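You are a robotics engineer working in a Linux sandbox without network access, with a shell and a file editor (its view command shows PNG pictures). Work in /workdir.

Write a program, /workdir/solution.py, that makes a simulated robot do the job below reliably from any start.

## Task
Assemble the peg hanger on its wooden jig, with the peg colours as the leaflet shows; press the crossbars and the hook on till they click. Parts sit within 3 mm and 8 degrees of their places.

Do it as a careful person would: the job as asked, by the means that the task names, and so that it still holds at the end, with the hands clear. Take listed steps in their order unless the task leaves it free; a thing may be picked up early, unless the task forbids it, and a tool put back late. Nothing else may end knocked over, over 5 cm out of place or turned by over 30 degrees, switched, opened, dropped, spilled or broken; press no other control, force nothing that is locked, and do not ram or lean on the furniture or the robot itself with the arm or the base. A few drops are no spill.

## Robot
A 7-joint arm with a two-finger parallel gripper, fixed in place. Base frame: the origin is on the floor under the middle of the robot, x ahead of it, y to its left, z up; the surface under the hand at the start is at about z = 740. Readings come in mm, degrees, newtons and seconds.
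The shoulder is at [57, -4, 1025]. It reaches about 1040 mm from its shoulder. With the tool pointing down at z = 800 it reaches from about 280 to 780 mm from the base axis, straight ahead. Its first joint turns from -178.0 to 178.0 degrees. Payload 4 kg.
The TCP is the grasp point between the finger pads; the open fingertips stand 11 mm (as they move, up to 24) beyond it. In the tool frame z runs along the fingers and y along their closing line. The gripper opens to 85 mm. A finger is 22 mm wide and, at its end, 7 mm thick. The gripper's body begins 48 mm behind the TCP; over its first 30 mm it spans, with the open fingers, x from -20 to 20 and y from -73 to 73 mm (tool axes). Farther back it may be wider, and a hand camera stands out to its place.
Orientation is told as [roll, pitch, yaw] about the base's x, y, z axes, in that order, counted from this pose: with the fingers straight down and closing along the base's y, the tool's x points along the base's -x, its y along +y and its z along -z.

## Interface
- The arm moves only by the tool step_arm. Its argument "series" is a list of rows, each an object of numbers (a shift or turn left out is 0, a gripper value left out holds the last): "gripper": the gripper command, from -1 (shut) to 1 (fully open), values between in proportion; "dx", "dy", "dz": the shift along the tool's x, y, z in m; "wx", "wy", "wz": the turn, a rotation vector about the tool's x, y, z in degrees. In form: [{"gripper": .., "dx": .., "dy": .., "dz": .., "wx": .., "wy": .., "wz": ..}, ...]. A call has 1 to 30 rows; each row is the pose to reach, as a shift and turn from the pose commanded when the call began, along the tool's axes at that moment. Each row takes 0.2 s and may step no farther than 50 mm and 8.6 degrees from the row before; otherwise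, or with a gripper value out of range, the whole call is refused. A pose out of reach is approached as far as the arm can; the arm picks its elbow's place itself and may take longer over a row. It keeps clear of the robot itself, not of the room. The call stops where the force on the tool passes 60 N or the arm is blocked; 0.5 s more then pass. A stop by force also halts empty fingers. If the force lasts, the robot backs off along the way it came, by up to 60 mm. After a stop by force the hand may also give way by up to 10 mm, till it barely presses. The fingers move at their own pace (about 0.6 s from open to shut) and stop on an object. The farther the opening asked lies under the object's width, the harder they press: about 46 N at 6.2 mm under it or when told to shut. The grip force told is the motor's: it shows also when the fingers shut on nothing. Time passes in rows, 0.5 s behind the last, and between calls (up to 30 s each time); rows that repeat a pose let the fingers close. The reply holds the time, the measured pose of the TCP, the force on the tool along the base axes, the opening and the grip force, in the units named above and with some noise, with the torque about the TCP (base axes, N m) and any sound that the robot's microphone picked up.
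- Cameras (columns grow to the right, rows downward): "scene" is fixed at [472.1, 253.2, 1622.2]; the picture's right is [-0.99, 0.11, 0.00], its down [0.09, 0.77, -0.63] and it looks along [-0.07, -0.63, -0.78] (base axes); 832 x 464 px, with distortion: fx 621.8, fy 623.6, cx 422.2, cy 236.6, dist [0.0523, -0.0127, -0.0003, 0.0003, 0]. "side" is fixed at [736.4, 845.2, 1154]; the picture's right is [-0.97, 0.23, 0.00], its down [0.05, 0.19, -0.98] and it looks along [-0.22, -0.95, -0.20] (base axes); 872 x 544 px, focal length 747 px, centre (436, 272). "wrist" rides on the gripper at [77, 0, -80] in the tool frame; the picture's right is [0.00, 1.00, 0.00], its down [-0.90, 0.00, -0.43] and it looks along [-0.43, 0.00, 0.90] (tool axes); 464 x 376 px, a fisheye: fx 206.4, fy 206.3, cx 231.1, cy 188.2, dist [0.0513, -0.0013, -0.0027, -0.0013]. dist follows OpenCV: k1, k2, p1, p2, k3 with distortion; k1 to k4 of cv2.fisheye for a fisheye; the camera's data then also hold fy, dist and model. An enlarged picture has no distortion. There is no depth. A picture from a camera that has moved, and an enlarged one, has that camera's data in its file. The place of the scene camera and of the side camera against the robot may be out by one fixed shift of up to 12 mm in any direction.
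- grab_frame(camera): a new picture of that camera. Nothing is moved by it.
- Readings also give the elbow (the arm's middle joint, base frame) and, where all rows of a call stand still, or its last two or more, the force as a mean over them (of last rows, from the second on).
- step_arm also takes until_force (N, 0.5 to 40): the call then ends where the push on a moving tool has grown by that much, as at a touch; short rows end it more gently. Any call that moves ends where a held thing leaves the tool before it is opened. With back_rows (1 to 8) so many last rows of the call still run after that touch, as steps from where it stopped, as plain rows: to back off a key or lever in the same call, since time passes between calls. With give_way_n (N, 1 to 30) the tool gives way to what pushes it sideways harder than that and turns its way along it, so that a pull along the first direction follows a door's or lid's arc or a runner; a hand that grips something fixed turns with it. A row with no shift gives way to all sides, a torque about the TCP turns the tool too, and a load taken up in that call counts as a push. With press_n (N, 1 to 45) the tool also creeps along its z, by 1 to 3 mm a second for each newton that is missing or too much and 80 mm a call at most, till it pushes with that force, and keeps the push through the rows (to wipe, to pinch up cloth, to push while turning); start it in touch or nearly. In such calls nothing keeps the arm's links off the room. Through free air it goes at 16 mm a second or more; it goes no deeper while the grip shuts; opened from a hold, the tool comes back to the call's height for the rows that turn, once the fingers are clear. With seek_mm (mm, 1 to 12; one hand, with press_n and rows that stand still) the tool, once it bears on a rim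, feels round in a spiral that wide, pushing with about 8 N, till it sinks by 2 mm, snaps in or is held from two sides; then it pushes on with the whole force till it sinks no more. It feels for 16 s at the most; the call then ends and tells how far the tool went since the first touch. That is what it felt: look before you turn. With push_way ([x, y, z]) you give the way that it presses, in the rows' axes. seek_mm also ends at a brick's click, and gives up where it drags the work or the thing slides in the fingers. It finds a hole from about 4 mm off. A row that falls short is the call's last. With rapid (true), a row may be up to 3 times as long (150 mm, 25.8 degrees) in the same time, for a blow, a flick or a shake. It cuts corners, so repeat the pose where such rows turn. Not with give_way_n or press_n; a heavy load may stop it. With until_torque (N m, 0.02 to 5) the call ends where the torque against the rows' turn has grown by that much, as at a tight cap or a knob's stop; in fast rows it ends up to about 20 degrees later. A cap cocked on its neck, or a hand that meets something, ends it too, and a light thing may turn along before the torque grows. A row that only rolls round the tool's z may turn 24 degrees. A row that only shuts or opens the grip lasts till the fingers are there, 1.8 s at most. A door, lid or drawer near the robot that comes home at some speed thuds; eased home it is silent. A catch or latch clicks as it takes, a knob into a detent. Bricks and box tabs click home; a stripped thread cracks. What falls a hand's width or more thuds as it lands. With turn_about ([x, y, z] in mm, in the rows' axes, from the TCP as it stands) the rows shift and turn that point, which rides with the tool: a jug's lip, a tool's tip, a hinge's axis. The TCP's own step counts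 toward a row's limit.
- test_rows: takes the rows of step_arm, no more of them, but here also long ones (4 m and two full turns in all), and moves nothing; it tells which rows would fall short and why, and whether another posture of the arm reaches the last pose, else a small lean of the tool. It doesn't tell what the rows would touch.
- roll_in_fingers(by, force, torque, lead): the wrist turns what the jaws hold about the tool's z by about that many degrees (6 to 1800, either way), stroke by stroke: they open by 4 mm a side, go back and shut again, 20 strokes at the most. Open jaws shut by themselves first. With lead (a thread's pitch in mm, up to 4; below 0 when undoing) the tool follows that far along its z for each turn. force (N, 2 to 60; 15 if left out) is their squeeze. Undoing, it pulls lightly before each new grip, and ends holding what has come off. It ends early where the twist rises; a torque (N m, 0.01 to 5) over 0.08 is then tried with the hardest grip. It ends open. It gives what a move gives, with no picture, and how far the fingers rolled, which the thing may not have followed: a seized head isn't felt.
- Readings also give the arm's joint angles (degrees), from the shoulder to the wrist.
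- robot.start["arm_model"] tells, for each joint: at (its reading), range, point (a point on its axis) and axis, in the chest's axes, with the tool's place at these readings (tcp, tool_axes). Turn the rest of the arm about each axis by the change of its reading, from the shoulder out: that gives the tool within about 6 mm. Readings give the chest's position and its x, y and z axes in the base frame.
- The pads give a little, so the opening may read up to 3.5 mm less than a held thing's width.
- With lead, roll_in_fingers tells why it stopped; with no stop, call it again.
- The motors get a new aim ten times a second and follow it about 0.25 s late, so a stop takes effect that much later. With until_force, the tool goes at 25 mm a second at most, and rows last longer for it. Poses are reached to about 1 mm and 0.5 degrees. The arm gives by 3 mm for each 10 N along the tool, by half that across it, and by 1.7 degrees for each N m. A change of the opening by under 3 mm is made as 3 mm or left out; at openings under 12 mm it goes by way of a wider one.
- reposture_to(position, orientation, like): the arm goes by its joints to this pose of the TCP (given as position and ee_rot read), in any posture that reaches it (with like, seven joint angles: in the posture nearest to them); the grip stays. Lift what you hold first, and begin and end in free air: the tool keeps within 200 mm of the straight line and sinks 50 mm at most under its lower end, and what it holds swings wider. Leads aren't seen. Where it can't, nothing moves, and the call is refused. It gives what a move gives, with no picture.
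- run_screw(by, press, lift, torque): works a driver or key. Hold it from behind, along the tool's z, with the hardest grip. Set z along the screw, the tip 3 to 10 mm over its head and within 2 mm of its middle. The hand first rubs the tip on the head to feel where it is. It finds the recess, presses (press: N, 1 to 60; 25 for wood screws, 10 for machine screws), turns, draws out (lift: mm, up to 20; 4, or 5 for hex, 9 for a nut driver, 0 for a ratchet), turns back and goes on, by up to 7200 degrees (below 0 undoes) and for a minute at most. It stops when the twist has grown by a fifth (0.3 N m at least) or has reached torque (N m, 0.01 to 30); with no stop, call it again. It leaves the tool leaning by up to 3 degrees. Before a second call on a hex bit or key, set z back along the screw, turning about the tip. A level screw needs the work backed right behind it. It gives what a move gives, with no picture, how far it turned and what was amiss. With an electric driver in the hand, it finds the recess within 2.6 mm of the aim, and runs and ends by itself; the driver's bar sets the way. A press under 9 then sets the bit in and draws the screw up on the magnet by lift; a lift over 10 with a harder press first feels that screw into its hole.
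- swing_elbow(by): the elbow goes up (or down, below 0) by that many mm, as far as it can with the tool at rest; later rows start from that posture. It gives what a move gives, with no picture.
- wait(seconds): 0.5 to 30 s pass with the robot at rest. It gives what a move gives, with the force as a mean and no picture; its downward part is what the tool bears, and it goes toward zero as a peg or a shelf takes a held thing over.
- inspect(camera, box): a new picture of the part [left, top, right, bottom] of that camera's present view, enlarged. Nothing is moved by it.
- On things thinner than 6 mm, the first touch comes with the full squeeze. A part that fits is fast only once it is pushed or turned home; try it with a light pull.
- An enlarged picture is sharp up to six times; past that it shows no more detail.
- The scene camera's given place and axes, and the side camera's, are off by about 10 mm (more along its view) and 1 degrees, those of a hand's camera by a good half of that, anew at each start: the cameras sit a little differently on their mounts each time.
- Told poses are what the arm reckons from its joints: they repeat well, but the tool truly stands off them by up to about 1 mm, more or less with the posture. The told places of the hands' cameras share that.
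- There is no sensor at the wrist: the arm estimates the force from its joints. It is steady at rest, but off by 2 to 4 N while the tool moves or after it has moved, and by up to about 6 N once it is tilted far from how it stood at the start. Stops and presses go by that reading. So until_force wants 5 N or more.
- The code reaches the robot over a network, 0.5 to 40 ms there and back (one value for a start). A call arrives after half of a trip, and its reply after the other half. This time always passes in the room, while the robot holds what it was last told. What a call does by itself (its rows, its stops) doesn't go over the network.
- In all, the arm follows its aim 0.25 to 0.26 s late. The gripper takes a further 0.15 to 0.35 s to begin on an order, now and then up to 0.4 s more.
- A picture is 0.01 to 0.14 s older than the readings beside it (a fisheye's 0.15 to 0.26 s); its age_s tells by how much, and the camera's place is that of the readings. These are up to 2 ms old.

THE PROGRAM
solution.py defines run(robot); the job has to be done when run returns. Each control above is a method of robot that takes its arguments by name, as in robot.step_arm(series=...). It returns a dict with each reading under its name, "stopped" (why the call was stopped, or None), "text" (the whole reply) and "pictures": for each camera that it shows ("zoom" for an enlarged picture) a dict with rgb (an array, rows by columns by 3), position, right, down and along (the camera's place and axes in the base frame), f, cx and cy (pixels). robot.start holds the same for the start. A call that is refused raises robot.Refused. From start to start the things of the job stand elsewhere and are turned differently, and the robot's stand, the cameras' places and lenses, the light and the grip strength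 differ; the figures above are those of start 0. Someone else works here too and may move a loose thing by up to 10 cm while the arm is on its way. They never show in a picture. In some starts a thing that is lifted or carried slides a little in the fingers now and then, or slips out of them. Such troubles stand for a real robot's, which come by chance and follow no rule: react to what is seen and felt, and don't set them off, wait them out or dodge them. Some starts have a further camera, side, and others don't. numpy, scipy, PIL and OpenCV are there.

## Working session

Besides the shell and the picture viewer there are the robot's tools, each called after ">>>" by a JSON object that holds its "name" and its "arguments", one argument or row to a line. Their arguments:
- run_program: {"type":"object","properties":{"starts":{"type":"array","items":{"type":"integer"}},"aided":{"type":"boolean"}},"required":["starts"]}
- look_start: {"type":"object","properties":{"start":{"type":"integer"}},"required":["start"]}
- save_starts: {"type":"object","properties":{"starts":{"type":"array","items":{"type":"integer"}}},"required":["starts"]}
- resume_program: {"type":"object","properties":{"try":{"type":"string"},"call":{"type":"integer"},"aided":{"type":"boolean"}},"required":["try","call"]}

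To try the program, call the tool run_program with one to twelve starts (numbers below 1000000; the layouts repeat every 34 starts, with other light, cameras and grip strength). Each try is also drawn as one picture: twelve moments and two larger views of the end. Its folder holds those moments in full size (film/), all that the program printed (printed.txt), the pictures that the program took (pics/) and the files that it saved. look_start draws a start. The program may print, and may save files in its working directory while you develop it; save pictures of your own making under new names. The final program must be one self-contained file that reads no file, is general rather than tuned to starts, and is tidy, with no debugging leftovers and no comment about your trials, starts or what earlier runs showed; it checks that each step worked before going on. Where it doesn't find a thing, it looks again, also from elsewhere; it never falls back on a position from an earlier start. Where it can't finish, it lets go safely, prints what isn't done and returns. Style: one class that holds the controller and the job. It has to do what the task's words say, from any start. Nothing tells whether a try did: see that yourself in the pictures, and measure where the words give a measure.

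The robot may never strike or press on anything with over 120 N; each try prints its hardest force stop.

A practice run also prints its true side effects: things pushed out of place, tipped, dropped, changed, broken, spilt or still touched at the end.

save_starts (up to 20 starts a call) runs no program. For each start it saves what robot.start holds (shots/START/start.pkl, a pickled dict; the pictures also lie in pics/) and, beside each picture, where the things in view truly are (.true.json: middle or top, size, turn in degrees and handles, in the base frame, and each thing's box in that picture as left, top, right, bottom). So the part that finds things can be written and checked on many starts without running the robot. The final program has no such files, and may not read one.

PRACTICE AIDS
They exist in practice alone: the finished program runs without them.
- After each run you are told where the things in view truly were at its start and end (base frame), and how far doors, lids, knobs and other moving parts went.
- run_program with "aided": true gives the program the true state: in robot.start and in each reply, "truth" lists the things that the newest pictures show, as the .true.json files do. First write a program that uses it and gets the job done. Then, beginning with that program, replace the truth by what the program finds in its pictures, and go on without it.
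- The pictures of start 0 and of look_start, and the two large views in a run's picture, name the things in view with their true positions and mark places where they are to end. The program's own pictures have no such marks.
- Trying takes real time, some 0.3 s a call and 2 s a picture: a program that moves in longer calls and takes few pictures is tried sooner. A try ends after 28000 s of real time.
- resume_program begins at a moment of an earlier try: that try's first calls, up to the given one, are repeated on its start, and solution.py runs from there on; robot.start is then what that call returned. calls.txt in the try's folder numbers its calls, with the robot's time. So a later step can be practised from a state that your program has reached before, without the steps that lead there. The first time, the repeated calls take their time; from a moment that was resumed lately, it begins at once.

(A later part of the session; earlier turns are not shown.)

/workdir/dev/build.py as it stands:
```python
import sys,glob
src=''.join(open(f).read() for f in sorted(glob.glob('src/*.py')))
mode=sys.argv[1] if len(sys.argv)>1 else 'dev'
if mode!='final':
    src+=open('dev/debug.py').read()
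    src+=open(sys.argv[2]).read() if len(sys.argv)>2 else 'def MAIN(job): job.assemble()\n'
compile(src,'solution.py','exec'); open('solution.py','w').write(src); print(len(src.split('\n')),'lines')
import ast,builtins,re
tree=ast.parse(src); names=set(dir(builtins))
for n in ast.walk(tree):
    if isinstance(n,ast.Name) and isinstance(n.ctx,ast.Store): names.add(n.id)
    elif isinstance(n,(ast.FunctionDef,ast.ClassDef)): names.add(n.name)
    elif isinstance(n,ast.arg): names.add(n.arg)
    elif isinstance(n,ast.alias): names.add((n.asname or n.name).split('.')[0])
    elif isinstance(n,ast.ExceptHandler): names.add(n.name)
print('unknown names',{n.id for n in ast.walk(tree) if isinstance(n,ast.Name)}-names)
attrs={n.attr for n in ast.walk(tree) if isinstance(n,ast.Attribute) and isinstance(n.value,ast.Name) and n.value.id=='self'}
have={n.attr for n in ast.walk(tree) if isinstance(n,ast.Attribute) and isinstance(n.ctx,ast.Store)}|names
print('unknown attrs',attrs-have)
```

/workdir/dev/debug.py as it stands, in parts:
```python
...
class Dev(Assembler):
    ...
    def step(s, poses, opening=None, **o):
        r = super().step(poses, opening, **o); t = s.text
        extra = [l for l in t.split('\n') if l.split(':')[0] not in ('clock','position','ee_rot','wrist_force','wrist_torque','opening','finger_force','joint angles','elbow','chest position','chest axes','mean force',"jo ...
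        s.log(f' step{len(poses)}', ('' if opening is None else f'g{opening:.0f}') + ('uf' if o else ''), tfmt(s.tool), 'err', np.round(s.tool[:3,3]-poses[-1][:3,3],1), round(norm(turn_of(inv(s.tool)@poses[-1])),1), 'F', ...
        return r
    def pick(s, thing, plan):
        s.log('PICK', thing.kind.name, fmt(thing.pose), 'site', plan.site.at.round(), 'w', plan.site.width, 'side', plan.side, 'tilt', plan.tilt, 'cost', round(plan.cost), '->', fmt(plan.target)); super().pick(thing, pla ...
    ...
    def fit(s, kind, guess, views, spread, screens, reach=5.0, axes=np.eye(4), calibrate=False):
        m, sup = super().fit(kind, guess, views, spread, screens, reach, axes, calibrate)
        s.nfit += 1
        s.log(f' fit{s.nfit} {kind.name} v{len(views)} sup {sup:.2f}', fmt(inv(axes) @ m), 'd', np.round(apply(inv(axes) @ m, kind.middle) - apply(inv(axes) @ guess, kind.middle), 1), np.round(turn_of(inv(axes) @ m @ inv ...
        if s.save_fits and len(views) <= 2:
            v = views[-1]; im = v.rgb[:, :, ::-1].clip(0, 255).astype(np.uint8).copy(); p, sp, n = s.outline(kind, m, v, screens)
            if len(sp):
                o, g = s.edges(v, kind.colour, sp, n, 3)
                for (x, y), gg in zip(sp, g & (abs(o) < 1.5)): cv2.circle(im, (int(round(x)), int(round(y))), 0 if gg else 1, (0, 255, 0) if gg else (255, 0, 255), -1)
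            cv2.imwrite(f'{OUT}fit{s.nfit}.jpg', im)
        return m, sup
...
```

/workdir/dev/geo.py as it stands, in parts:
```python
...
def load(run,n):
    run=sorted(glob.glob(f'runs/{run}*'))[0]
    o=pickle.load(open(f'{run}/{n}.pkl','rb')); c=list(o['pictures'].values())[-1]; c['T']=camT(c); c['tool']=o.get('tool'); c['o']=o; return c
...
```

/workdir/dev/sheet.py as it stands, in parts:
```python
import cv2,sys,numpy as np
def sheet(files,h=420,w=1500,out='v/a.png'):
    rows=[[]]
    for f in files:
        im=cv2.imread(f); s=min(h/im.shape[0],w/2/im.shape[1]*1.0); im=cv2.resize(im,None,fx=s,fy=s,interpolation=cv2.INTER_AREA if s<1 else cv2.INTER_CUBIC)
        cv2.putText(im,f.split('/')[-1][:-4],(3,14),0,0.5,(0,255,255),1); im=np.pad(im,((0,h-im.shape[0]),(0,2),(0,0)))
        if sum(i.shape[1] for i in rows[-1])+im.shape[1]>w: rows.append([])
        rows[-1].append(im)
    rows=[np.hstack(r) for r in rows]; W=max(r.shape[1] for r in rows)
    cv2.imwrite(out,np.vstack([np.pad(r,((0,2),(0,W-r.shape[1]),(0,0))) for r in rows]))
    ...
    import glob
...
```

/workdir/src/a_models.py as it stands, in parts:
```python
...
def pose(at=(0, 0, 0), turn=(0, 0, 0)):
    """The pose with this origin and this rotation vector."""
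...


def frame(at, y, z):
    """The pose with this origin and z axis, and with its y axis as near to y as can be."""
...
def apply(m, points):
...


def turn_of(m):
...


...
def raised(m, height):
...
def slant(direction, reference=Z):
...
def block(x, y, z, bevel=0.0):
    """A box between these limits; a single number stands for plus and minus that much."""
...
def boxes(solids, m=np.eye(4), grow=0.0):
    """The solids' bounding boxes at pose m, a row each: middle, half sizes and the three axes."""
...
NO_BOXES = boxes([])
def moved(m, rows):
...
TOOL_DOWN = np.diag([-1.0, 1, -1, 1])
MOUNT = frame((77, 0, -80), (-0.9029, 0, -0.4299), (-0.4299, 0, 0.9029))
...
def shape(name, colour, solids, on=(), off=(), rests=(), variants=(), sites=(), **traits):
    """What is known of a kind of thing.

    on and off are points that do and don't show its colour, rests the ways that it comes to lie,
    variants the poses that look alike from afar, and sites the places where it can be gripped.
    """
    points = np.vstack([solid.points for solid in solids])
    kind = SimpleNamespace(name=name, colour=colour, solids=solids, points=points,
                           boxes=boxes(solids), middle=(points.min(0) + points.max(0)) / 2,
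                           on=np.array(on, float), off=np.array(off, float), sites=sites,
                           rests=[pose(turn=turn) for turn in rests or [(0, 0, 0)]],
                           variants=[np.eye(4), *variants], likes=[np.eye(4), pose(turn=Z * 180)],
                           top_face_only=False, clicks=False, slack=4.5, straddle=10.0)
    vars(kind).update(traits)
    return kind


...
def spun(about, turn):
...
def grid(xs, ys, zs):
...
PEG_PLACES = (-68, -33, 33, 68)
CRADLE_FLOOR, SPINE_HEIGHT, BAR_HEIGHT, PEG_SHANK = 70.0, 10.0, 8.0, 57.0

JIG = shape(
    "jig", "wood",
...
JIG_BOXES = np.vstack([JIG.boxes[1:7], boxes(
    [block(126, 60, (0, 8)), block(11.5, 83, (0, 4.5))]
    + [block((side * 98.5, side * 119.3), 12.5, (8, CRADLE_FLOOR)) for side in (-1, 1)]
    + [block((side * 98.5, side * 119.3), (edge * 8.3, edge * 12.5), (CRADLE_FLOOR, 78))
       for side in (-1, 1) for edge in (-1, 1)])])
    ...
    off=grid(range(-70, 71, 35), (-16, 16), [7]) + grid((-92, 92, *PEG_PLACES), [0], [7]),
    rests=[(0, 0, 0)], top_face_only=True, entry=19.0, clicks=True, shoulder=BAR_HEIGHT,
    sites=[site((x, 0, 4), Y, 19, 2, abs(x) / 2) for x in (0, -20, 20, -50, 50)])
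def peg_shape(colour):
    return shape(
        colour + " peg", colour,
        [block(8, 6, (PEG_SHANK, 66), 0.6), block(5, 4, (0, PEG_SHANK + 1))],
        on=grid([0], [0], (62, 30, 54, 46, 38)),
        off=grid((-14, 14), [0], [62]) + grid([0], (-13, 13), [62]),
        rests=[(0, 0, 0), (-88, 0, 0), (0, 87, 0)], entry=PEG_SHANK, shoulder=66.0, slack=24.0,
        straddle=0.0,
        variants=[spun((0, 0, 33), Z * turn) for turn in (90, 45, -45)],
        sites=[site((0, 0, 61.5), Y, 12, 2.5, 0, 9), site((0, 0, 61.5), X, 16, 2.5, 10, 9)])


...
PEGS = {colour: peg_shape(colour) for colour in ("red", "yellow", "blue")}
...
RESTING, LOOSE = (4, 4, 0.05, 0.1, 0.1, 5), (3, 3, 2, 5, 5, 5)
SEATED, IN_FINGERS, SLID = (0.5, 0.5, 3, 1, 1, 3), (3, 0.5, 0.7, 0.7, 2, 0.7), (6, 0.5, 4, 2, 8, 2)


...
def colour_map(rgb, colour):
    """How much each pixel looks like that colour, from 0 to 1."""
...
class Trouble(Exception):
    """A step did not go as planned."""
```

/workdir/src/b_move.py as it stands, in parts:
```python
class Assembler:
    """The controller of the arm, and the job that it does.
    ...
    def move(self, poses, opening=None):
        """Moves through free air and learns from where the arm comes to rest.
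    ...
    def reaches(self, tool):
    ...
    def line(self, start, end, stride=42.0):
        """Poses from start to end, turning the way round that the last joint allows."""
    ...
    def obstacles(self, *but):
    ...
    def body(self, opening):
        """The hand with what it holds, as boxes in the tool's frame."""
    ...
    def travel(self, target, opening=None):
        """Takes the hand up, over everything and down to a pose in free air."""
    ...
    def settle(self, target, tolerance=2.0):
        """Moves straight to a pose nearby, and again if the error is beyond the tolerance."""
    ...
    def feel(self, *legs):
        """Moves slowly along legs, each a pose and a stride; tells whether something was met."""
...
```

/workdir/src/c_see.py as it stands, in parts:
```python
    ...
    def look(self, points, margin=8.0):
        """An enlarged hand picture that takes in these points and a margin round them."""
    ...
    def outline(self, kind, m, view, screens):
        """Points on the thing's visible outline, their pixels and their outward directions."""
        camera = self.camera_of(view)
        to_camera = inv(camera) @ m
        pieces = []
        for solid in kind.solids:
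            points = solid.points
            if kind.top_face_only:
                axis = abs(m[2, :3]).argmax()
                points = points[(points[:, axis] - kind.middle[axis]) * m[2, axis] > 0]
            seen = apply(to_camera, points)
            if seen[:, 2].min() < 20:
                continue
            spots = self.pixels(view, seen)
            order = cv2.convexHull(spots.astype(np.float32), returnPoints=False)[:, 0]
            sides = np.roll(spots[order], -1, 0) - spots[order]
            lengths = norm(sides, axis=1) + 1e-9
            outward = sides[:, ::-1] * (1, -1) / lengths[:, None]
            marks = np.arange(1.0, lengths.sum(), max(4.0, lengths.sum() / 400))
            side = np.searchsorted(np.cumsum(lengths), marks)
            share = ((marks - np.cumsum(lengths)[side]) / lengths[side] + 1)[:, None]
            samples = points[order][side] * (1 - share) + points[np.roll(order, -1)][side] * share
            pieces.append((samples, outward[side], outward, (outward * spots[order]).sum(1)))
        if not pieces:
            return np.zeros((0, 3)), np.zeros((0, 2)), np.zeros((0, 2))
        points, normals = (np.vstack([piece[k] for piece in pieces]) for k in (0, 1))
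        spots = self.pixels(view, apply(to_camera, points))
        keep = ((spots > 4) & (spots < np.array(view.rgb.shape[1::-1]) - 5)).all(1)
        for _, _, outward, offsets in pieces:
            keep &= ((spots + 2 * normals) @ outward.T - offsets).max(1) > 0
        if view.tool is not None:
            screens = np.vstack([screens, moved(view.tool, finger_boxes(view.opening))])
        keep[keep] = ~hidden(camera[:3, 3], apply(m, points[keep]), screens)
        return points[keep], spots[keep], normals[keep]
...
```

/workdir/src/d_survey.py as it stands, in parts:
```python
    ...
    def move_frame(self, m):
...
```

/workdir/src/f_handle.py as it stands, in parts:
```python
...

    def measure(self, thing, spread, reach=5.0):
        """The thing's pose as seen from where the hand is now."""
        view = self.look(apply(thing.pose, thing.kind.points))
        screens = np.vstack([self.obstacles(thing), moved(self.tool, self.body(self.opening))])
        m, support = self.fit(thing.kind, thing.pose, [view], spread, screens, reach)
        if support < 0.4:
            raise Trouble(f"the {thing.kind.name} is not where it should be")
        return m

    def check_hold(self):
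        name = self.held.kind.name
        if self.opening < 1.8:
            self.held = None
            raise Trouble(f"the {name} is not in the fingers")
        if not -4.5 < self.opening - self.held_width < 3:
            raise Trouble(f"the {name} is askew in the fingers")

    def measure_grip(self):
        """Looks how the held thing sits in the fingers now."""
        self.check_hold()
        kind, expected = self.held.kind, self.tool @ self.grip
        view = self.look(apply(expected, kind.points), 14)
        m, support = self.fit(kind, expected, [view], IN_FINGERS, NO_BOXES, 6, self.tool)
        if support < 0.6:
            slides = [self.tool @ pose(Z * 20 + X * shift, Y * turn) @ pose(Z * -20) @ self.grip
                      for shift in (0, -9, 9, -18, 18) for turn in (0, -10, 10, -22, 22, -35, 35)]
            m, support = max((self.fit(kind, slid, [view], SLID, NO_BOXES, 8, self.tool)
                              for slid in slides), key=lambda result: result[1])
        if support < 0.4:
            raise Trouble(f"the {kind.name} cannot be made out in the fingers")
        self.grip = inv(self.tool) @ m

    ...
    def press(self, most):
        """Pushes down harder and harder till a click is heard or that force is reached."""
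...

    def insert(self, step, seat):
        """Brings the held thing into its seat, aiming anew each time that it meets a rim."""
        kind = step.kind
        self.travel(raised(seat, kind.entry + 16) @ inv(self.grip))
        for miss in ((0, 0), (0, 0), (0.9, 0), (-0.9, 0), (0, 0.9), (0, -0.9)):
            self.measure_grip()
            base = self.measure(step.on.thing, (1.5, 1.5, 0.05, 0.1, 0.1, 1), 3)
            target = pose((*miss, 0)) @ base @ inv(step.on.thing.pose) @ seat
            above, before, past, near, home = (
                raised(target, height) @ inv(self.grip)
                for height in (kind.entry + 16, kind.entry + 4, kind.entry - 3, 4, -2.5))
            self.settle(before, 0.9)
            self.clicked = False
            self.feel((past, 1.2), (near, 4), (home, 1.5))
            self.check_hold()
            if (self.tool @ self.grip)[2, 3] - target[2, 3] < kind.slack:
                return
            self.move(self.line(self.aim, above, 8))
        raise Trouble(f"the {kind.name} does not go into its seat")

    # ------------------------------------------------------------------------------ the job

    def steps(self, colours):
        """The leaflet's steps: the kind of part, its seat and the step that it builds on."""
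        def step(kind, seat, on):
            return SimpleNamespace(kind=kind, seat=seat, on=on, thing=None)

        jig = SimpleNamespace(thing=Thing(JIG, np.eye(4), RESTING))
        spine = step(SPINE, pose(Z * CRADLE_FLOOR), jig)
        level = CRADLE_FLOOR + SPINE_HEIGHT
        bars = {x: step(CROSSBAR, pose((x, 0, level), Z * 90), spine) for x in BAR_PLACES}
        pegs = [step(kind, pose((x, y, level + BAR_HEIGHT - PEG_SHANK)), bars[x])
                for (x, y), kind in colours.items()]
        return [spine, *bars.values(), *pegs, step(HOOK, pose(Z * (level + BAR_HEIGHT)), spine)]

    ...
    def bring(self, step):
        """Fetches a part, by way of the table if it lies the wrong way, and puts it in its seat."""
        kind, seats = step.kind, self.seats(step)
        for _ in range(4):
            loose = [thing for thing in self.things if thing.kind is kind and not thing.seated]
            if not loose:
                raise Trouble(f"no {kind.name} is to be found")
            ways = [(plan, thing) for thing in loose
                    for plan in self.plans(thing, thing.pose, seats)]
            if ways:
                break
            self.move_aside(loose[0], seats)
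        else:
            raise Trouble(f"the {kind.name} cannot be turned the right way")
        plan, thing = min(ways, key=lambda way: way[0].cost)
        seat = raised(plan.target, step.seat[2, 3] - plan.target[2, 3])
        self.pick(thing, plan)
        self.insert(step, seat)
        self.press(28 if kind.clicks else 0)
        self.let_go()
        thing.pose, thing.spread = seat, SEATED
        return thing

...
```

View /workdir/v/a.png

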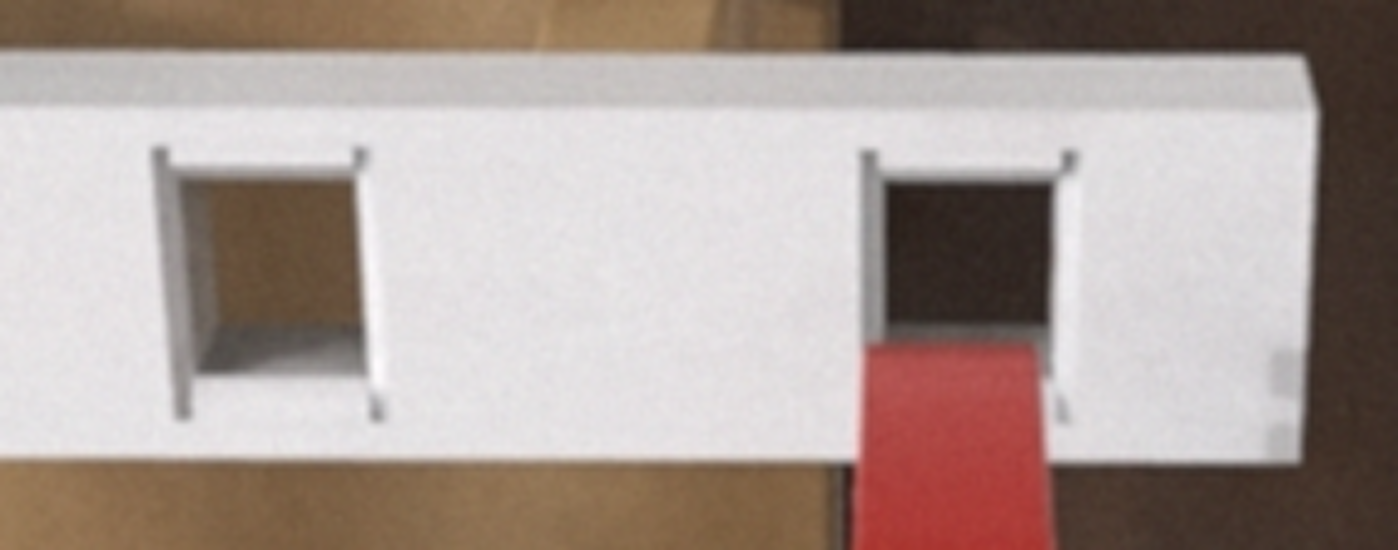

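```bash
cd /workdir && cat > dev/ed.py <<'E'
def sub(path, old, new):
    path=path if '/' in path else __import__('glob').glob(f'src/{path}_*.py')[0]
    s=open(path).read(); assert s.count(old)==1,(path,old,s.count(old)); open(path,'w').write(s.replace(old,new))
def between(path, a, b, new):
    path=path if '/' in path else __import__('glob').glob(f'src/{path}_*.py')[0]
    s=open(path).read(); i=s.index(a); j=s.index(b,i) if b else len(s); open(path,'w').write(s[:i]+new+s[j:])
E
python - <<'E'
exec(open('dev/ed.py').read())
between('c','''            points = solid.points
            if kind.top_face_only''','''            if seen[:, 2].min() < 20''','''            points, seen = solid.points, apply(to_camera, solid.points)
''')
sub('c','''            side = np.searchsorted(np.cumsum(lengths), marks)
''','''            side = np.searchsorted(np.cumsum(lengths), marks)
            if kind.top_edges_only:
                axis = abs(m[2, :3]).argmax()
                on_top = (points[order, axis] - kind.middle[axis]) * m[2, axis] > 0
                wanted = (on_top & np.roll(on_top, -1))[side]
                marks, side = marks[wanted], side[wanted]
''')
sub('a','top_face_only=False','top_edges_only=False')
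sub('a','top_face_only=True','top_edges_only=True')
between('f','    def measure(self','    def check_hold(','''    def measure(self, thing, spread, reach=5.0, view=None):
        """The thing's pose as seen from where the hand is now."""
        view = view or self.look(apply(thing.pose, thing.kind.points))
        screens = np.vstack([self.obstacles(thing), moved(self.tool, self.body(self.opening))])
        m, support = self.fit(thing.kind, thing.pose, [view], spread, screens, reach)
        if support < 0.4:
            raise Trouble(f"the {thing.kind.name} is not where it should be")
        return m

''')
between('f','    def measure_grip(','    def pick(','''    def measure_grip(self, spread=IN_FINGERS, also=np.zeros((0, 3))):
        """Looks how the held thing sits in the fingers now; the view also takes in other points."""
        self.check_hold()
        kind, expected = self.held.kind, self.tool @ self.grip
        view = self.look(np.vstack([apply(expected, kind.points), also]), 12)
        shade = np.clip((90 - view.rgb.max(2)) / 50, 0, 0.5)
        shaded = SimpleNamespace(**vars(view))
        shaded.maps = {kind.colour: np.maximum(colour_map(view.rgb, kind.colour), shade)}
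        axes = frame(self.tool[:3, 3], self.tool[:3, 1], -Z)
        m, support = self.fit(kind, expected, [shaded], spread, NO_BOXES, 5, axes)
        if support < 0.55:
            slides = [self.tool @ spun(Z * 20, Y * turn) @ pose(X * shift) @ self.grip
                      for shift in (0, -9, 9, -18, 18) for turn in (0, -10, 10, -22, 22, -35, 35)]
            m, support = max([(m, support + 0.15)] + [
                self.fit(kind, slid, [shaded], SLID, NO_BOXES, 8, axes) for slid in slides],
                key=lambda result: result[1])
        if support < 0.45:
            raise Trouble(f"the {kind.name} cannot be made out in the fingers")
        self.grip = inv(self.tool) @ m
        return view

''')
between('f','    def insert(self','    # ------------------------------------------------------------------------------ the job','''    def gauge(self, seat):
        """Touches the crossbar with the held peg, over a post, to learn how low its tip hangs."""
        spot = raised(pose(Y * (np.sign(seat[1, 3]) * POST - seat[1, 3])) @ seat, PEG_SHANK)
        self.travel(raised(spot, 16) @ inv(self.grip))
        self.measure_grip()
        self.settle(raised(spot, 9) @ inv(self.grip))
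        if not self.feel((raised(spot, -12) @ inv(self.grip), 1.5)):
            raise Trouble("the peg does not touch the crossbar")
        tip = (self.tool @ self.grip)[:3, 3]
        ray = tip - (self.tool @ self.mount)[:3, 3]
        self.grip = inv(self.tool) @ pose(ray * (spot[2, 3] - tip[2]) / ray[2]) @ self.tool @ self.grip
        self.move(self.line(self.aim, raised(spot, 6) @ inv(self.grip), 8))

    def aim_at(self, step, seat):
        """Measures the held thing and what it is to go on; gives the seat as it really stands."""
        base = step.on.thing
        if step.kind.slides:
            end = apply(seat, Z * PEG_SHANK) * (1, 0, 1) + Y * np.sign(seat[1, 3]) * BAR_REACH
            view = self.measure_grip(GAUGED, [end])
        else:
            view = self.measure_grip() and None
        return self.measure(base, IN_JIG, 3, view) @ inv(base.pose) @ seat

    def lies_level(self, bar):
        view = self.look(apply(bar.pose, bar.kind.points))
        screens = np.vstack([self.obstacles(bar), moved(self.tool, self.body(self.opening))])
        m, support = self.fit(bar.kind, bar.pose, [view], (0.4, 0.4, 1, 3, 0.1, 0.2), screens, 3)
        return support > 0.4 and slant(m[:3, 2]) < 1.2

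    def insert(self, step, seat):
        """Brings the held thing into its seat, aiming anew each time that it meets a rim.

        A push on the rim of an outer hole would tip the hanger over long before it is felt,
        so there the crossbar is looked at as soon as the peg's tip is in.
        """
        kind = step.kind

        def tool(target, height):
            return raised(target, height) @ inv(self.grip)

        if kind.slides:
            self.gauge(seat)
            self.settle(tool(seat, kind.entry + 6))
        else:
            self.travel(tool(seat, kind.entry + 16))
        for miss in ((0, 0), (0, 0), (1, 0), (-1, 0), (0, 1), (0, -1)):
            target, above = pose((*miss, 0)) @ self.aim_at(step, seat), self.aim
            self.settle(tool(target, kind.entry + 3), 0.9)
            self.clicked = False
            met = self.feel((tool(target, kind.entry - 2.5), 1.2))
            if not met and (abs(seat[1, 3]) < POST or self.lies_level(step.on.thing)):
                legs = [(tool(target, 5), 3), (tool(target, -2.5), 1.5)]
                self.feel(*legs[:1 if kind.slides else 2])
                self.check_hold()
                if (self.tool @ self.grip)[2, 3] - target[2, 3] < kind.slack:
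                    return
            self.move(self.line(self.aim, above, 3))
        raise Trouble(f"the {kind.name} does not go into its seat")

''')
sub('f','''        self.press(28 if kind.clicks else 0)
''','''        if not kind.slides:
            self.press(28 if kind.clicks else 0)
''')
sub('f','''for (x, y), kind in colours.items()]''','''for (x, y), kind in sorted(colours.items(), key=lambda item: (
                    list(PEGS).index(item[1].colour), abs(item[0][1])))]''')
sub('a','clicks=False, slack','clicks=False, slides=False, slack')
sub('a','''        straddle=0.0,
''','''        slides=True, straddle=0.0,
''')
sub('a','''PEG_SHANK = 70.0, 10.0, 8.0, 57.0
''','''PEG_SHANK = 70.0, 10.0, 8.0, 57.0
BAR_REACH, POST = 85.0, 50.0
''')
sub('a','''SEATED, IN_FINGERS, SLID = (0.5, 0.5, 3, 1, 1, 3), (3, 0.5, 0.7, 0.7, 2, 0.7), (6, 0.5, 4, 2, 8, 2)
''','''SEATED, IN_JIG = (0.5, 0.5, 3, 1, 1, 3), (1.5, 1.5, 0.05, 0.1, 0.1, 0.6)
IN_FINGERS, SLID = (3, 0.5, 0.7, 0.7, 2, 0.7), (6, 0.5, 4, 2, 8, 2)
GAUGED = (1, 0.5, 0.03, 0.7, 1.5, 0.7)
''')
sub('dev/debug.py','''        s.nfit += 1
''','''        s.nfit += 1
        if spread is SLID: return m, sup
        if len(views) == 1:
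            v = views[0]
            with open('fits.pkl', 'ab') as f: pickle.dump((s.nfit, kind.name, guess, dict(vars(v), maps={}, rgb=cv2.imencode('.png', (v.rgb / s.balance).round().astype(np.uint8))[1]), s.balance, spread, screens, reach, axes, s.mount), f)
''')
sub('dev/debug.py',"r or '', extra or '')","(r or '')[:45], extra or '')")
E
python dev/build.py dev
```

```text
1333 lines
unknown names set()
unknown attrs set()
```

>>> {"name": "run_program", "arguments": {
  "starts": [0]
}}

```text
start 0: the program ran to its end; ended at 301 s after 186 calls; force stops 0; side effects: none; picture: runs/015_start0/film.png
truly, at the start (base frame, mm): hanger spine middle [721.0, -228.0, 754.0], turned 172.0 degrees; red peg middle [202.0, -555.0, 779.0], turned -135.0 degrees; red peg middle [202.0, -498.0, 779.0], turned -135.0 degrees; red peg middle [173.0, -640.0, 779.0], turned -135.0 degrees; red peg middle [173.0, -583.0, 779.0], turned -135.0 degrees; yellow peg middle [117.0, -583.0, 779.0], turned -135.0 degrees; yellow peg middle [258.0, -555.0, 779.0], turned -135.0 degrees; yellow peg middle [173.0, -527.0, 779.0], turned -135.0 degrees; yellow peg middle [202.0, -612.0, 779.0], turned -135.0 degrees; blue peg middle [230.0, -583.0, 779.0], turned -135.0 degrees; blue peg middle [145.0, -555.0, 779.0], turned -135.0 degrees; blue peg middle [230.0, -527.0, 779.0], turned -135.0 degrees; blue peg middle [145.0, -612.0, 779.0], turned -135.0 degrees; white crossbar middle [339.0, -333.0, 744.0], turned -34.0 degrees; white crossbar middle [493.0, -238.0, 744.0], turned -155.0 degrees; white crossbar middle [598.0, -254.0, 744.0], turned -135.0 degrees
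truly, at the end (base frame, mm): hanger spine middle [396.0, -432.0, 824.0], turned 45.0 degrees; red peg middle [202.0, -555.0, 779.0], turned -135.0 degrees; red peg middle [497.0, -427.0, 805.0], turned 45.0 degrees; red peg middle [472.0, -402.0, 805.0], turned -134.0 degrees; red peg middle [426.0, -356.0, 805.0], turned -134.0 degrees; yellow peg middle [117.0, -583.0, 779.0], turned -135.0 degrees; yellow peg middle [258.0, -555.0, 779.0], turned -135.0 degrees; yellow peg middle [173.0, -527.0, 779.0], turned -135.0 degrees; yellow peg middle [202.0, -612.0, 779.0], turned -135.0 degrees; blue peg middle [230.0, -583.0, 779.0], turned -135.0 degrees; blue peg middle [145.0, -555.0, 779.0], turned -135.0 degrees; blue peg middle [230.0, -527.0, 779.0], turned -135.0 degrees; blue peg middle [145.0, -612.0, 779.0], turned -135.0 degrees; white crossbar middle [343.0, -485.0, 824.0], turned 46.0 degrees; white crossbar middle [396.0, -432.0, 824.0], turned -135.0 degrees; white crossbar middle [449.0, -379.0, 824.0], turned -135.0 degrees
do:1256 < assemble:1266 Trouble('the red peg is not home')
calls 186 cpu 12 clock 300.9
```

```bash
cd /workdir; sed -n '/PICK red/,$p' runs/015_start0/log.txt | cut -c1-130
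```

```text
#114 PICK red peg [-304.6 9.8 6][0 -0 -0.1] site [0 0 62] w 12 side -1 tilt 0 cost 0 -> [75 -33 31][0 0 0]
#115  step16 g21 [-304.8 10.5 158.5] psi 180 lean 0 err [-0.2 0.7 -0.5] 0.1 F [0 2 -1] op 21.1  
#116  fit32 red peg v1 sup 0.97 [-304.8 9.7 6][0 -0 0.2] d [-0.2 -0.1 0] [0 -0 0.2]
#117  step3  [-304.8 10.3 148.8] psi 180 lean 0 err [0.1 0.6 -0.2] 0.2 F [0 0 0] op 21.1  
#118  step17 uf [-305 9.8 88.9] psi 180 lean 0 err [-0.1 0.1 -0.1] 0.2 F [0 1 0] op 21.1  
#119  step3 g0 [-305.1 9.7 89.1] psi 180 lean 0 err [-0.2 0 0.1] 0.2 F [0 1 0] op 11.9  
#120  step7  [-305.2 9.6 129.1] psi 180 lean 0 err [-0.4 -0.1 0.1] 0.2 F [0 0 -3] op 11.9  
#120 INSERT red peg
#121  step16  [74.8 -49.9 187.4] psi 180 lean 0 err [0.1 0.1 0.3] 0.2 F [0 0 1] op 11.9  
#122  fit33 red peg v1 sup 0.95 [-2 0.1 83.3][179.5 -0.1 2.9] d [-1.1 -0.1 0.2] [-0.6 -1.8 0.1]
#123  step3  [74.2 -50.5 179.9] psi 180 lean 2 err [-0.1 0.1 -0.4] 0.2 F [0 0 1] op 11.9  
#124  step16 uf [74.5 -50.7 171.2] psi 180 lean 2 err [0.2 -0.1 11.9] 0.2 F [0 0 1] op 11.9 stopped in row 11: the force on the to
#125  step3  [74.4 -49.8 176.6] psi -180 lean 2 err [0.2 0.8 -0.6] 0.4 F [0 2 -1] op 11.9  
#126  step3  [74.2 -33.3 177.4] psi 180 lean 2 err [-0 0.3 0.2] 0.3 F [2 0 -2] op 11.9  
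#127  fit34 red peg v1 sup 0.93 [0.8 -0.3 83.2][179.7 -0.1 0] d [0.1 -0.1 0] [0 0 0]
#127  fit35 crossbar v1 sup 0.90 [74.6 -1 80][-0 0 90] d [-0.4 -1 0] [-0 -0 0]
#128  step3  [74.1 -34.6 174.4] psi 180 lean 2 err [0.4 0 0.2] 0.3 F [0 1 -2] op 11.9  
#129  step7 uf [74.3 -34.8 168.1] psi 180 lean 2 err [0.5 -0.1 -0.6] 0.3 F [1 0 1] op 11.9  
#130  step19 uf [73.8 -34.6 119.2] psi -180 lean 2 err [-0 0.1 -0] 0.4 F [0 -2 0] op 11.9  
#130   in at [-0.4 -0.3 5][0.4 0 0.1]
#131  step3 g20 [73.8 -34.6 119.3] psi -180 lean 2 err [-0 0.1 0.1] 0.4 F [0 -2 0] op 19.5  
#132  step8  [72.2 -35.9 189.6] psi -180 lean 2 err [0.4 -0.1 0.3] 0.1 F [1 0 -1] op 19.5  
#133  fit36 red peg v1 sup 0.94 [73.6 -33.1 31.7][0 1.3 0.5] d [-0.7 -0.1 0.7] [0 1.3 0.5]
#133 PICK red peg [-264.5 49.7 6][0 -0 -0.1] site [0 0 62] w 12 side 1 tilt 0 cost 0 -> [75 33 31][0 0 0]
#135  step30 g21 [-264.6 50.1 158.6] psi -0 lean 0 err [-0.1 0.4 -0.4] 0.4 F [0 1 0] op 19.5  
#136  fit37 red peg v1 sup 0.91 [-264.4 49.9 6][-0 -0 0.2] d [0.1 0.2 0] [-0 0 0.3]
#137  step3  [-264.3 50.6 149.2] psi -0 lean 0 err [0.1 0.7 0.2] 0.5 F [1 -1 1] op 19.5  
#138  step3  [-264.2 50.7 149.1] psi 0 lean 0 err [0.2 0.8 0.1] 0.1 F [0 -2 0] op 19.5  
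#139  step18 uf [-264.1 49.9 89.1] psi 0 lean 0 err [0.3 0 0.1] 0.1 F [1 0 1] op 19.5  
#140  step3 g0 [-264.2 49.9 89.3] psi 0 lean 0 err [0.2 0 0.3] 0.1 F [1 0 2] op 11.9  
#141  step7  [-264.7 50.1 129.2] psi 0 lean 0 err [-0.3 0.2 0.2] 0.1 F [1 1 -2] op 11.9  
#141 INSERT red peg
#142  step15  [75.7 49.3 187.4] psi 0 lean 0 err [0.5 -0.7 0.1] 0.2 F [0 0 0] op 11.9  
#143  fit38 red peg v1 sup 0.69 [-3.3 0.1 83.6][-0.4 176.8 -0.6] d [-1.6 -0.1 0.4] [-0.4 -3.2 0.1]
#144  step3  [76.4 49.9 180.7] psi 0 lean 3 err [0 -0.5 0] 0.2 F [0 0 0] op 11.9  
#145  step17 uf [76.4 50.6 171.4] psi 0 lean 3 err [-0 0.1 11.7] 0.2 F [0 0 1] op 11.9 stopped in row 11: the force on the tool ch
#146  step3  [76.3 50.5 176.9] psi -0 lean 3 err [-0.2 0.1 -0.5] 0.6 F [0 -1 -3] op 11.9  
#147  step3  [76.6 33.2 177.5] psi 0 lean 3 err [0.1 -0.2 0.1] 0.3 F [0 1 -1] op 11.9  
#148  fit39 red peg v1 sup 0.75 [2.4 -0.3 83.4][0.6 -179.2 -0.3] d [0.6 0.1 0] [0.4 1 0.1]
#148  fit40 crossbar v1 sup 0.95 [75.9 -0.3 80][-0 -0 90] d [0.9 -0.3 0] [0 -0 -0]
#149  step3  [77.3 32.6 174.1] psi 0 lean 2 err [0.2 -0.2 -0.3] 0.1 F [3 1 1] op 11.9  
#150  step7 uf [77.1 32.4 168.9] psi 0 lean 2 err [0.1 -0.3 -0] 0.1 F [1 0 0] op 11.9  
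#151  step19 uf [76.8 32.3 119] psi 0 lean 2 err [-0.3 -0.4 -0.4] 0.1 F [0 -1 1] op 11.9  
#151   in at [0.7 -0.7 4.6][0 -0.1 -0]
#152  step3 g20 [76.8 32.3 119.1] psi 0 lean 2 err [-0.3 -0.4 -0.3] 0.1 F [1 0 1] op 19.5  
#153  step7  [79.3 32.1 189] psi 0 lean 2 err [-0.1 -0.2 -0.1] 0.0 F [1 1 -2] op 19.5  
#154  fit41 red peg v1 sup 0.64 [75 33 30.3][0.1 0.3 -0.2] d [0.2 -0.1 -0.7] [0.1 0.3 -0.2]
#154 PICK red peg [-184.5 89.6 6][0 -0 -0.1] site [0 0 62] w 12 side 1 tilt 0 cost 2 -> [75 -68 31][0 0 180]
#155  step10 g21 [-184.5 89.5 158.7] psi -0 lean 0 err [0 -0.1 -0.4] 0.3 F [0 1 -2] op 19.5  
#156  fit42 red peg v1 sup 0.95 [-184.1 89.6 6][0 -0 0.3] d [0.4 0 0] [-0 0 0.3]
#157  step3  [-183.8 90 148.6] psi 0 lean 0 err [0.3 0.4 -0.5] 0.2 F [0 0 1] op 19.5  
#158  step17 uf [-184.5 90.3 88.5] psi 0 lean 0 err [-0.4 0.6 -0.6] 0.2 F [1 0 2] op 19.5  
#159  step3 g0 [-184.5 90.3 88.6] psi 0 lean 0 err [-0.4 0.6 -0.5] 0.2 F [1 0 2] op 11.9  
#160  step6  [-184.2 90.5 129] psi 0 lean 0 err [-0.1 0.9 -0.1] 0.2 F [0 0 -2] op 11.9  
#160 INSERT red peg
#162  step32  [75.8 -50.2 185.6] psi 180 lean 0 err [0.3 -0.2 -0.9] 0.0 F [2 0 2] op 11.9  
#163  fit43 red peg v1 sup 0.92 [-2.2 -0.3 82.7][0.2 177.8 -0.2] d [-0.4 -0.4 0.2] [-0.1 -2.2 -0]
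#164  step3  [74.3 -50.3 179.7] psi 180 lean 2 err [0.4 0.2 -0.1] 0.1 F [0 0 0] op 11.9  
#165  step16 uf [74.1 -49.8 170.7] psi 180 lean 2 err [0.1 0.7 11.9] 0.1 F [0 1 2] op 11.9 stopped in row 10: the force on the too
#166  step3  [73.3 -50.7 177.1] psi 180 lean 2 err [-0.6 -0.2 0.4] 0.1 F [1 3 -1] op 11.9  
#167  step3  [73.6 -67.9 176.1] psi 180 lean 2 err [-0.3 0.6 -0.6] 0.1 F [-1 0 -1] op 11.9  
#168  fit44 red peg v1 sup 0.88 [3.4 -0.4 82.7][-0.1 -177.7 0.2] d [1.1 0.1 0] [-0.1 2.3 0.1]
#168  fit45 crossbar v1 sup 0.95 [74.1 -0.5 80][-0 0 90] d [-0.9 -0.5 0] [-0 0 0]
#169  step3  [73.6 -69.8 173.5] psi 180 lean 1 err [-0.3 -0.7 -0.2] 0.2 F [1 -1 -1] op 11.9  
#170  step3  [73.6 -69.8 173.5] psi 180 lean 1 err [-0.3 -0.7 -0.2] 0.2 F [1 -1 -1] op 11.9  
#171  step3  [73.6 -69.8 173.5] psi 180 lean 1 err [-0.3 -0.7 -0.2] 0.2 F [1 -1 -1] op 11.9  
#172  step7 uf [74.3 -69.3 168.1] psi 180 lean 1 err [0.4 -0.2 -0.1] 0.3 F [0 0 1] op 11.9  
#173  fit46 crossbar v1 sup 0.95 [74.6 -0.5 80.4][-0 0 90.1] d [-0.4 -0.5 0.4] [-0 -0 0.1]
#174  step19 uf [74.2 -68.6 118.6] psi 180 lean 1 err [0.3 0.5 -0.1] 0.3 F [2 2 2] op 11.9  
#174   in at [1 0.3 4.9][0.2 -0.2 -0.1]
#175  step3 g20 [74.2 -68.6 118.7] psi 180 lean 1 err [0.3 0.5 -0] 0.3 F [2 2 2] op 19.5  
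#176  step7  [75.1 -67.9 188.9] psi 180 lean 1 err [0.3 1 0.2] 0.0 F [0 1 -1] op 19.5  
#177  fit47 red peg v1 sup 0.98 [73.2 -68.7 33.6][2.4 -0.1 179.5] d [-0.9 -0.7 2.6] [0.1 1.5 -0.5]
#177 PRESS_HOME
#178  step4 g0 [75.5 -68.3 190.6] psi 180 lean 0 err [0.5 -0.3 -0.2] 0.3 F [1 2 0] op 0.0  
#179  step3  [74.8 -67.9 185.9] psi 180 lean 0 err [-0.2 0.1 0.1] 0.3 F [0 1 1] op 0.0  
#180  step22 uf [75.1 -68.8 121] psi 180 lean 0 err [0.1 -0.8 3.2] 0.3 F [2 2 6] op 0.0  
#181  step3  [75.1 -70 120.2] psi 180 lean 0 err [0.1 -2 5.4] 0.3 F [3 1 7] op 0.0  
#182  step3  [75.1 -71.7 118.4] psi 180 lean 1 err [0.1 -3.7 6.6] 0.5 F [3 -1 9] op 0.0  
#183  step3  [75 -72 118.2] psi 180 lean 1 err [-0 -4 9.4] 0.6 F [3 -1 12] op 0.0  
#184  step2  [74.9 -72.6 119] psi 180 lean 1 err [-0.1 -0.6 2.3] 0.1 F [0 0 3] op 0.0  
#185  step6  [75.3 -68.2 191] psi 180 lean 0 err [0.3 -0.2 0.2] 0.2 F [0 0 -1] op 0.0  
#186  fit48 red peg v1 sup 0.98 [73 -68.4 34.4][-2.5 0 -179.9] d [-1.1 -0.4 3.4] [0 1.6 0.1]
```

```bash
cd /workdir && python dev/sheet.py 460 015 33 38 44 36 41 47; python - <<'E'
import json,glob
for f in sorted(glob.glob('shots/0/pics/*.true.json'))[:1]:
    t=json.load(open(f)); t=t if isinstance(t,list) else t.get('things',t)
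    for x in t[:3]+t[-1:]: print(x)
E
```

```text
{'name': 'hanger spine', 'centre': [721.0, -228.0, 754.0], 'size': [230.0, 16.0, 29.0], 'yaw': 172.0, 'tilt': 0, 'foot_top_z': [740.0, 769.0], 'box': [157, 354, 312, 372]}
{'name': 'red peg', 'centre': [202.0, -555.0, 779.0], 'size': [16.0, 12.0, 66.0], 'yaw': -135.0, 'tilt': 0, 'foot_top_z': [746.0, 812.0], 'box': [524, 151, 535, 175]}
{'name': 'red peg', 'centre': [202.0, -498.0, 779.0], 'size': [16.0, 12.0, 66.0], 'yaw': -135.0, 'tilt': 0, 'foot_top_z': [746.0, 812.0], 'box': [530, 172, 542, 196]}
{'name': 'white crossbar', 'centre': [598.0, -254.0, 744.0], 'size': [19.0, 170.0, 8.0], 'yaw': -135.0, 'tilt': 0, 'foot_top_z': [740.0, 748.0], 'box': [274, 306, 362, 377]}
```

View /workdir/v/a.png

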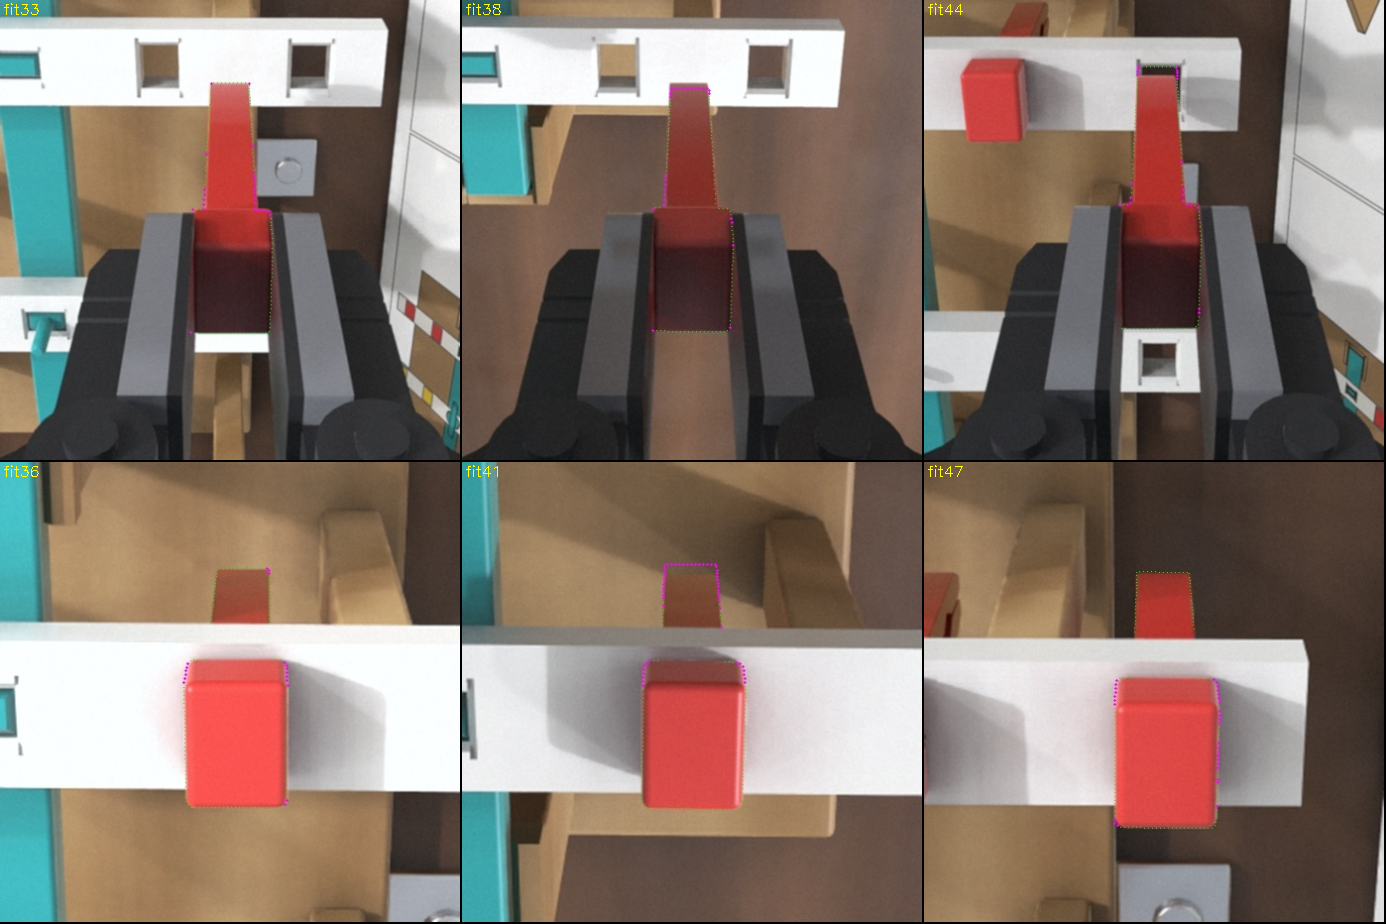

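```bash
cd /workdir && cat >> dev/off.py <<'E'
def fits_of(run):
    out={}
    with open(glob.glob(f'runs/{run}*')[0]+'/fits.pkl','rb') as f:
        while True:
            try: n,name,guess,v,bal,spread,screens,reach,axes,mount=pickle.load(f)
            except EOFError: return out
            v=SimpleNamespace(**v); v.rgb=cv2.imdecode(v.rgb,1)*bal
            out[n]=SimpleNamespace(name=name,guess=guess,view=v,spread=spread,screens=screens,reach=reach,axes=axes,mount=mount)
def blank():
    return Assembler(SimpleNamespace(start=pickle.load(open('shots/0/start.pkl','rb'))))
E
cat > /tmp/a.py <<'E'
exec(open('dev/off.py').read())
F=fits_of('015'); j=blank()
def peg(sx,sy,h,bev):
    k=peg_shape('red'); s=[block(8,6,(h,66),bev),block(sx,sy,(0,h+1))]
    k.solids=s; return k
for par in [(5,4,57,.6),(5.5,4,57,.6),(6,4,57,.6),(5.5,4,56,.6),(5.5,4,56,1.0),(5,4,56,1.0),(5.5,4,57,1.0),(5.5,4,56,0.8)]:
    k=peg(*par); out=[]
    for n in (32,37,42,33,38,43,36,41,47):
        f=F[n]; j.mount=f.mount; f.view.maps={}
        if n in(33,38,43): f.view.maps={'red':np.maximum(colour_map(f.view.rgb,'red'),0.7-f.view.rgb.min(2)/280).astype(np.float32)}
        sp=f.spread if n not in(32,37,42) else (4,4,0.05,1,3,5)
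        m,s=j.fit(k,f.guess,[f.view],sp,f.screens,f.reach,f.axes)
        d=inv(f.view.tool)@m; g=inv(f.view.tool)@f.guess
        dm=apply(d,k.middle)-apply(g,k.middle)
        out.append(f'{s:.2f}({dm[0]:.1f},{dm[2]:.1f},{turn_of(d@inv(g))[1]:.1f})')
    print(par,' '.join(out))
E
python /tmp/a.py
```

```text
(5, 4, 57, 0.6) 0.96(0.4,-0.0,1.3) 0.88(0.2,-0.0,0.7) 0.93(0.3,-0.0,1.4) 0.85(-1.0,0.2,-1.8) 0.48(-0.9,0.3,-1.8) 0.83(-0.4,0.2,-2.3) 0.94(-0.6,-0.7,-1.3) 0.64(-0.2,0.7,0.3) 0.98(-1.0,-2.6,-1.5)
(5.5, 4, 57, 0.6) 0.97(0.3,-0.0,1.0) 0.90(0.2,-0.0,0.8) 0.91(0.2,-0.0,1.2) 0.85(-1.3,0.2,-2.3) 0.51(-1.1,0.3,-2.4) 0.82(-0.7,0.2,-2.7) 0.94(-0.8,-1.0,-1.7) 0.65(-0.2,0.6,0.3) 0.97(-1.1,-2.8,-2.0)
(6, 4, 57, 0.6) 0.96(0.1,-0.0,0.8) 0.87(0.1,-0.0,0.5) 0.91(0.1,-0.0,1.0) 0.85(-1.5,0.2,-2.8) 0.54(-1.4,0.3,-2.8) 0.82(-0.9,0.2,-3.2) 0.95(-0.9,-1.3,-2.2) 0.65(-0.2,0.6,0.3) 0.98(-1.2,-3.1,-2.5)
(5.5, 4, 56, 0.6) 0.97(0.0,-0.0,0.6) 0.88(-0.4,-0.0,-0.4) 0.92(-0.1,0.0,0.7) 0.81(-1.5,0.5,-2.1) 0.51(-1.5,0.3,-1.8) 0.82(-0.9,0.5,-2.5) 0.95(-1.0,-0.5,-1.6) 0.65(-0.3,1.0,0.4) 0.97(-1.3,-2.3,-1.8)
(5.5, 4, 56, 1.0) 0.96(0.2,-0.0,1.3) 0.90(0.1,-0.0,0.9) 0.92(0.0,-0.0,1.3) 0.83(-1.4,0.1,-2.0) 0.50(-1.2,0.2,-2.1) 0.83(-0.8,0.1,-2.5) 0.94(-0.7,-1.4,-1.7) 0.66(-0.2,0.2,0.3) 0.98(-1.1,-3.2,-1.9)
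(5, 4, 56, 1.0) 0.97(0.3,-0.0,1.5) 0.90(0.1,-0.0,1.0) 0.96(0.2,-0.0,1.7) 0.84(-1.2,0.1,-1.5) 0.48(-1.0,0.1,-1.7) 0.84(-0.5,0.1,-2.0) 0.96(-0.6,-1.2,-1.2) 0.65(-0.2,0.2,0.3) 0.98(-1.0,-2.9,-1.4)
(5.5, 4, 57, 1.0) 0.96(0.1,-0.0,1.0) 0.91(-0.0,-0.0,0.7) 0.91(-0.1,-0.0,1.1) 0.80(-1.5,0.3,-1.9) 0.52(-1.0,0.1,-2.6) 0.78(-0.8,0.2,-2.4) 0.94(-0.7,-1.5,-1.7) 0.64(-0.2,0.1,0.2) 0.98(-0.9,-3.6,-2.0)
(5.5, 4, 56, 0.8) 0.97(0.1,-0.0,1.0) 0.89(-0.2,-0.0,0.3) 0.93(-0.0,0.0,1.0) 0.84(-1.5,0.3,-2.0) 0.52(-1.4,0.3,-2.0) 0.82(-0.9,0.4,-2.5) 0.96(-0.9,-0.9,-1.6) 0.65(-0.3,0.6,0.4) 0.98(-1.2,-2.6,-1.8)
```

```bash
cd /workdir && tail -3 runs/015_start0/calls.txt | cut -c1-200; cat > /tmp/m.py <<'E'
def MAIN(job):
    job.move_frame(pose((396,-432,0),Z*45)); job.fixtures['jig']=JIG_BOXES
    job.fixtures["leaflet"] = boxes([block(300, (-20, 0), (0, 320))], pose(Y * -90, X * 30))
    t=pose((75,120,260),Z*90)@TOOL_DOWN
    job.move(job.line(job.aim, raised(job.aim,80))); job.move(job.line(job.aim,t))
    pts=grid((70,80),(-70,35),(30,98))
    for name,at,h,lean in (('a',(75,150,230),90,0),('b',(75,170,150),90,-25),('c',(220,0,170),180,-25)):
        tool = pose(turn=Z * h) @ TOOL_DOWN @ pose(turn=Y * lean); tool[:3,3]=at
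        job.move(job.line(job.aim,tool))
    for name,eye,h,lean in (('d',(75,190,170),270-360,25),):
        pass
E
cat > /tmp/m.py <<'E'
def MAIN(job):
    job.move_frame(pose((396,-432,0),Z*45)); job.fixtures['jig']=JIG_BOXES
    job.move(job.line(job.aim, raised(job.aim,80)))
    pts=grid((70,80),(-70,35),(30,98))
    for name,eye,h,lean in (('a',(75,200,215),90,-5),('b',(85,210,190),90,-10),('c',(220,10,210),0,-10)):
        tool = pose(turn=Z * h) @ TOOL_DOWN @ pose(turn=Y * lean)
        tool = pose(turn=Z * (h if name=='c' else 90)) @ TOOL_DOWN @ pose(turn=Y * (35 if name!='c' else 0))
        if name=='c': tool = pose(turn=Z * 180) @ TOOL_DOWN @ pose(turn=Y * -20)
        tool[:3, 3] = np.array(eye) - apply(tool, MOUNT[:3, 3])
        print(tool[:3,3], job.reaches(tool))
        job.move(job.line(job.aim,raised(tool,80))); job.move(job.line(job.aim,tool))
        v=job.look(pts if name=='c' else grid((70,80),(28,38),(30,98))); cv2.imwrite(f'peg_{name}.png',v.rgb[:,:,::-1].astype(np.uint8))
        job.move(job.line(job.aim,raised(tool,80)))
E
python dev/build.py dev /tmp/m.py
```

```text
184 299.2 s step_arm
185 300.9 s step_arm
186 300.9 s inspect
1345 lines
unknown names set()
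unknown attrs set()
```

```bash
cd /workdir && sed -i "s/,('c',(220,10,210),0,-10))/)/" /tmp/m.py && python dev/build.py dev /tmp/m.py
```

```text
1345 lines
unknown names set()
unknown attrs set()
```

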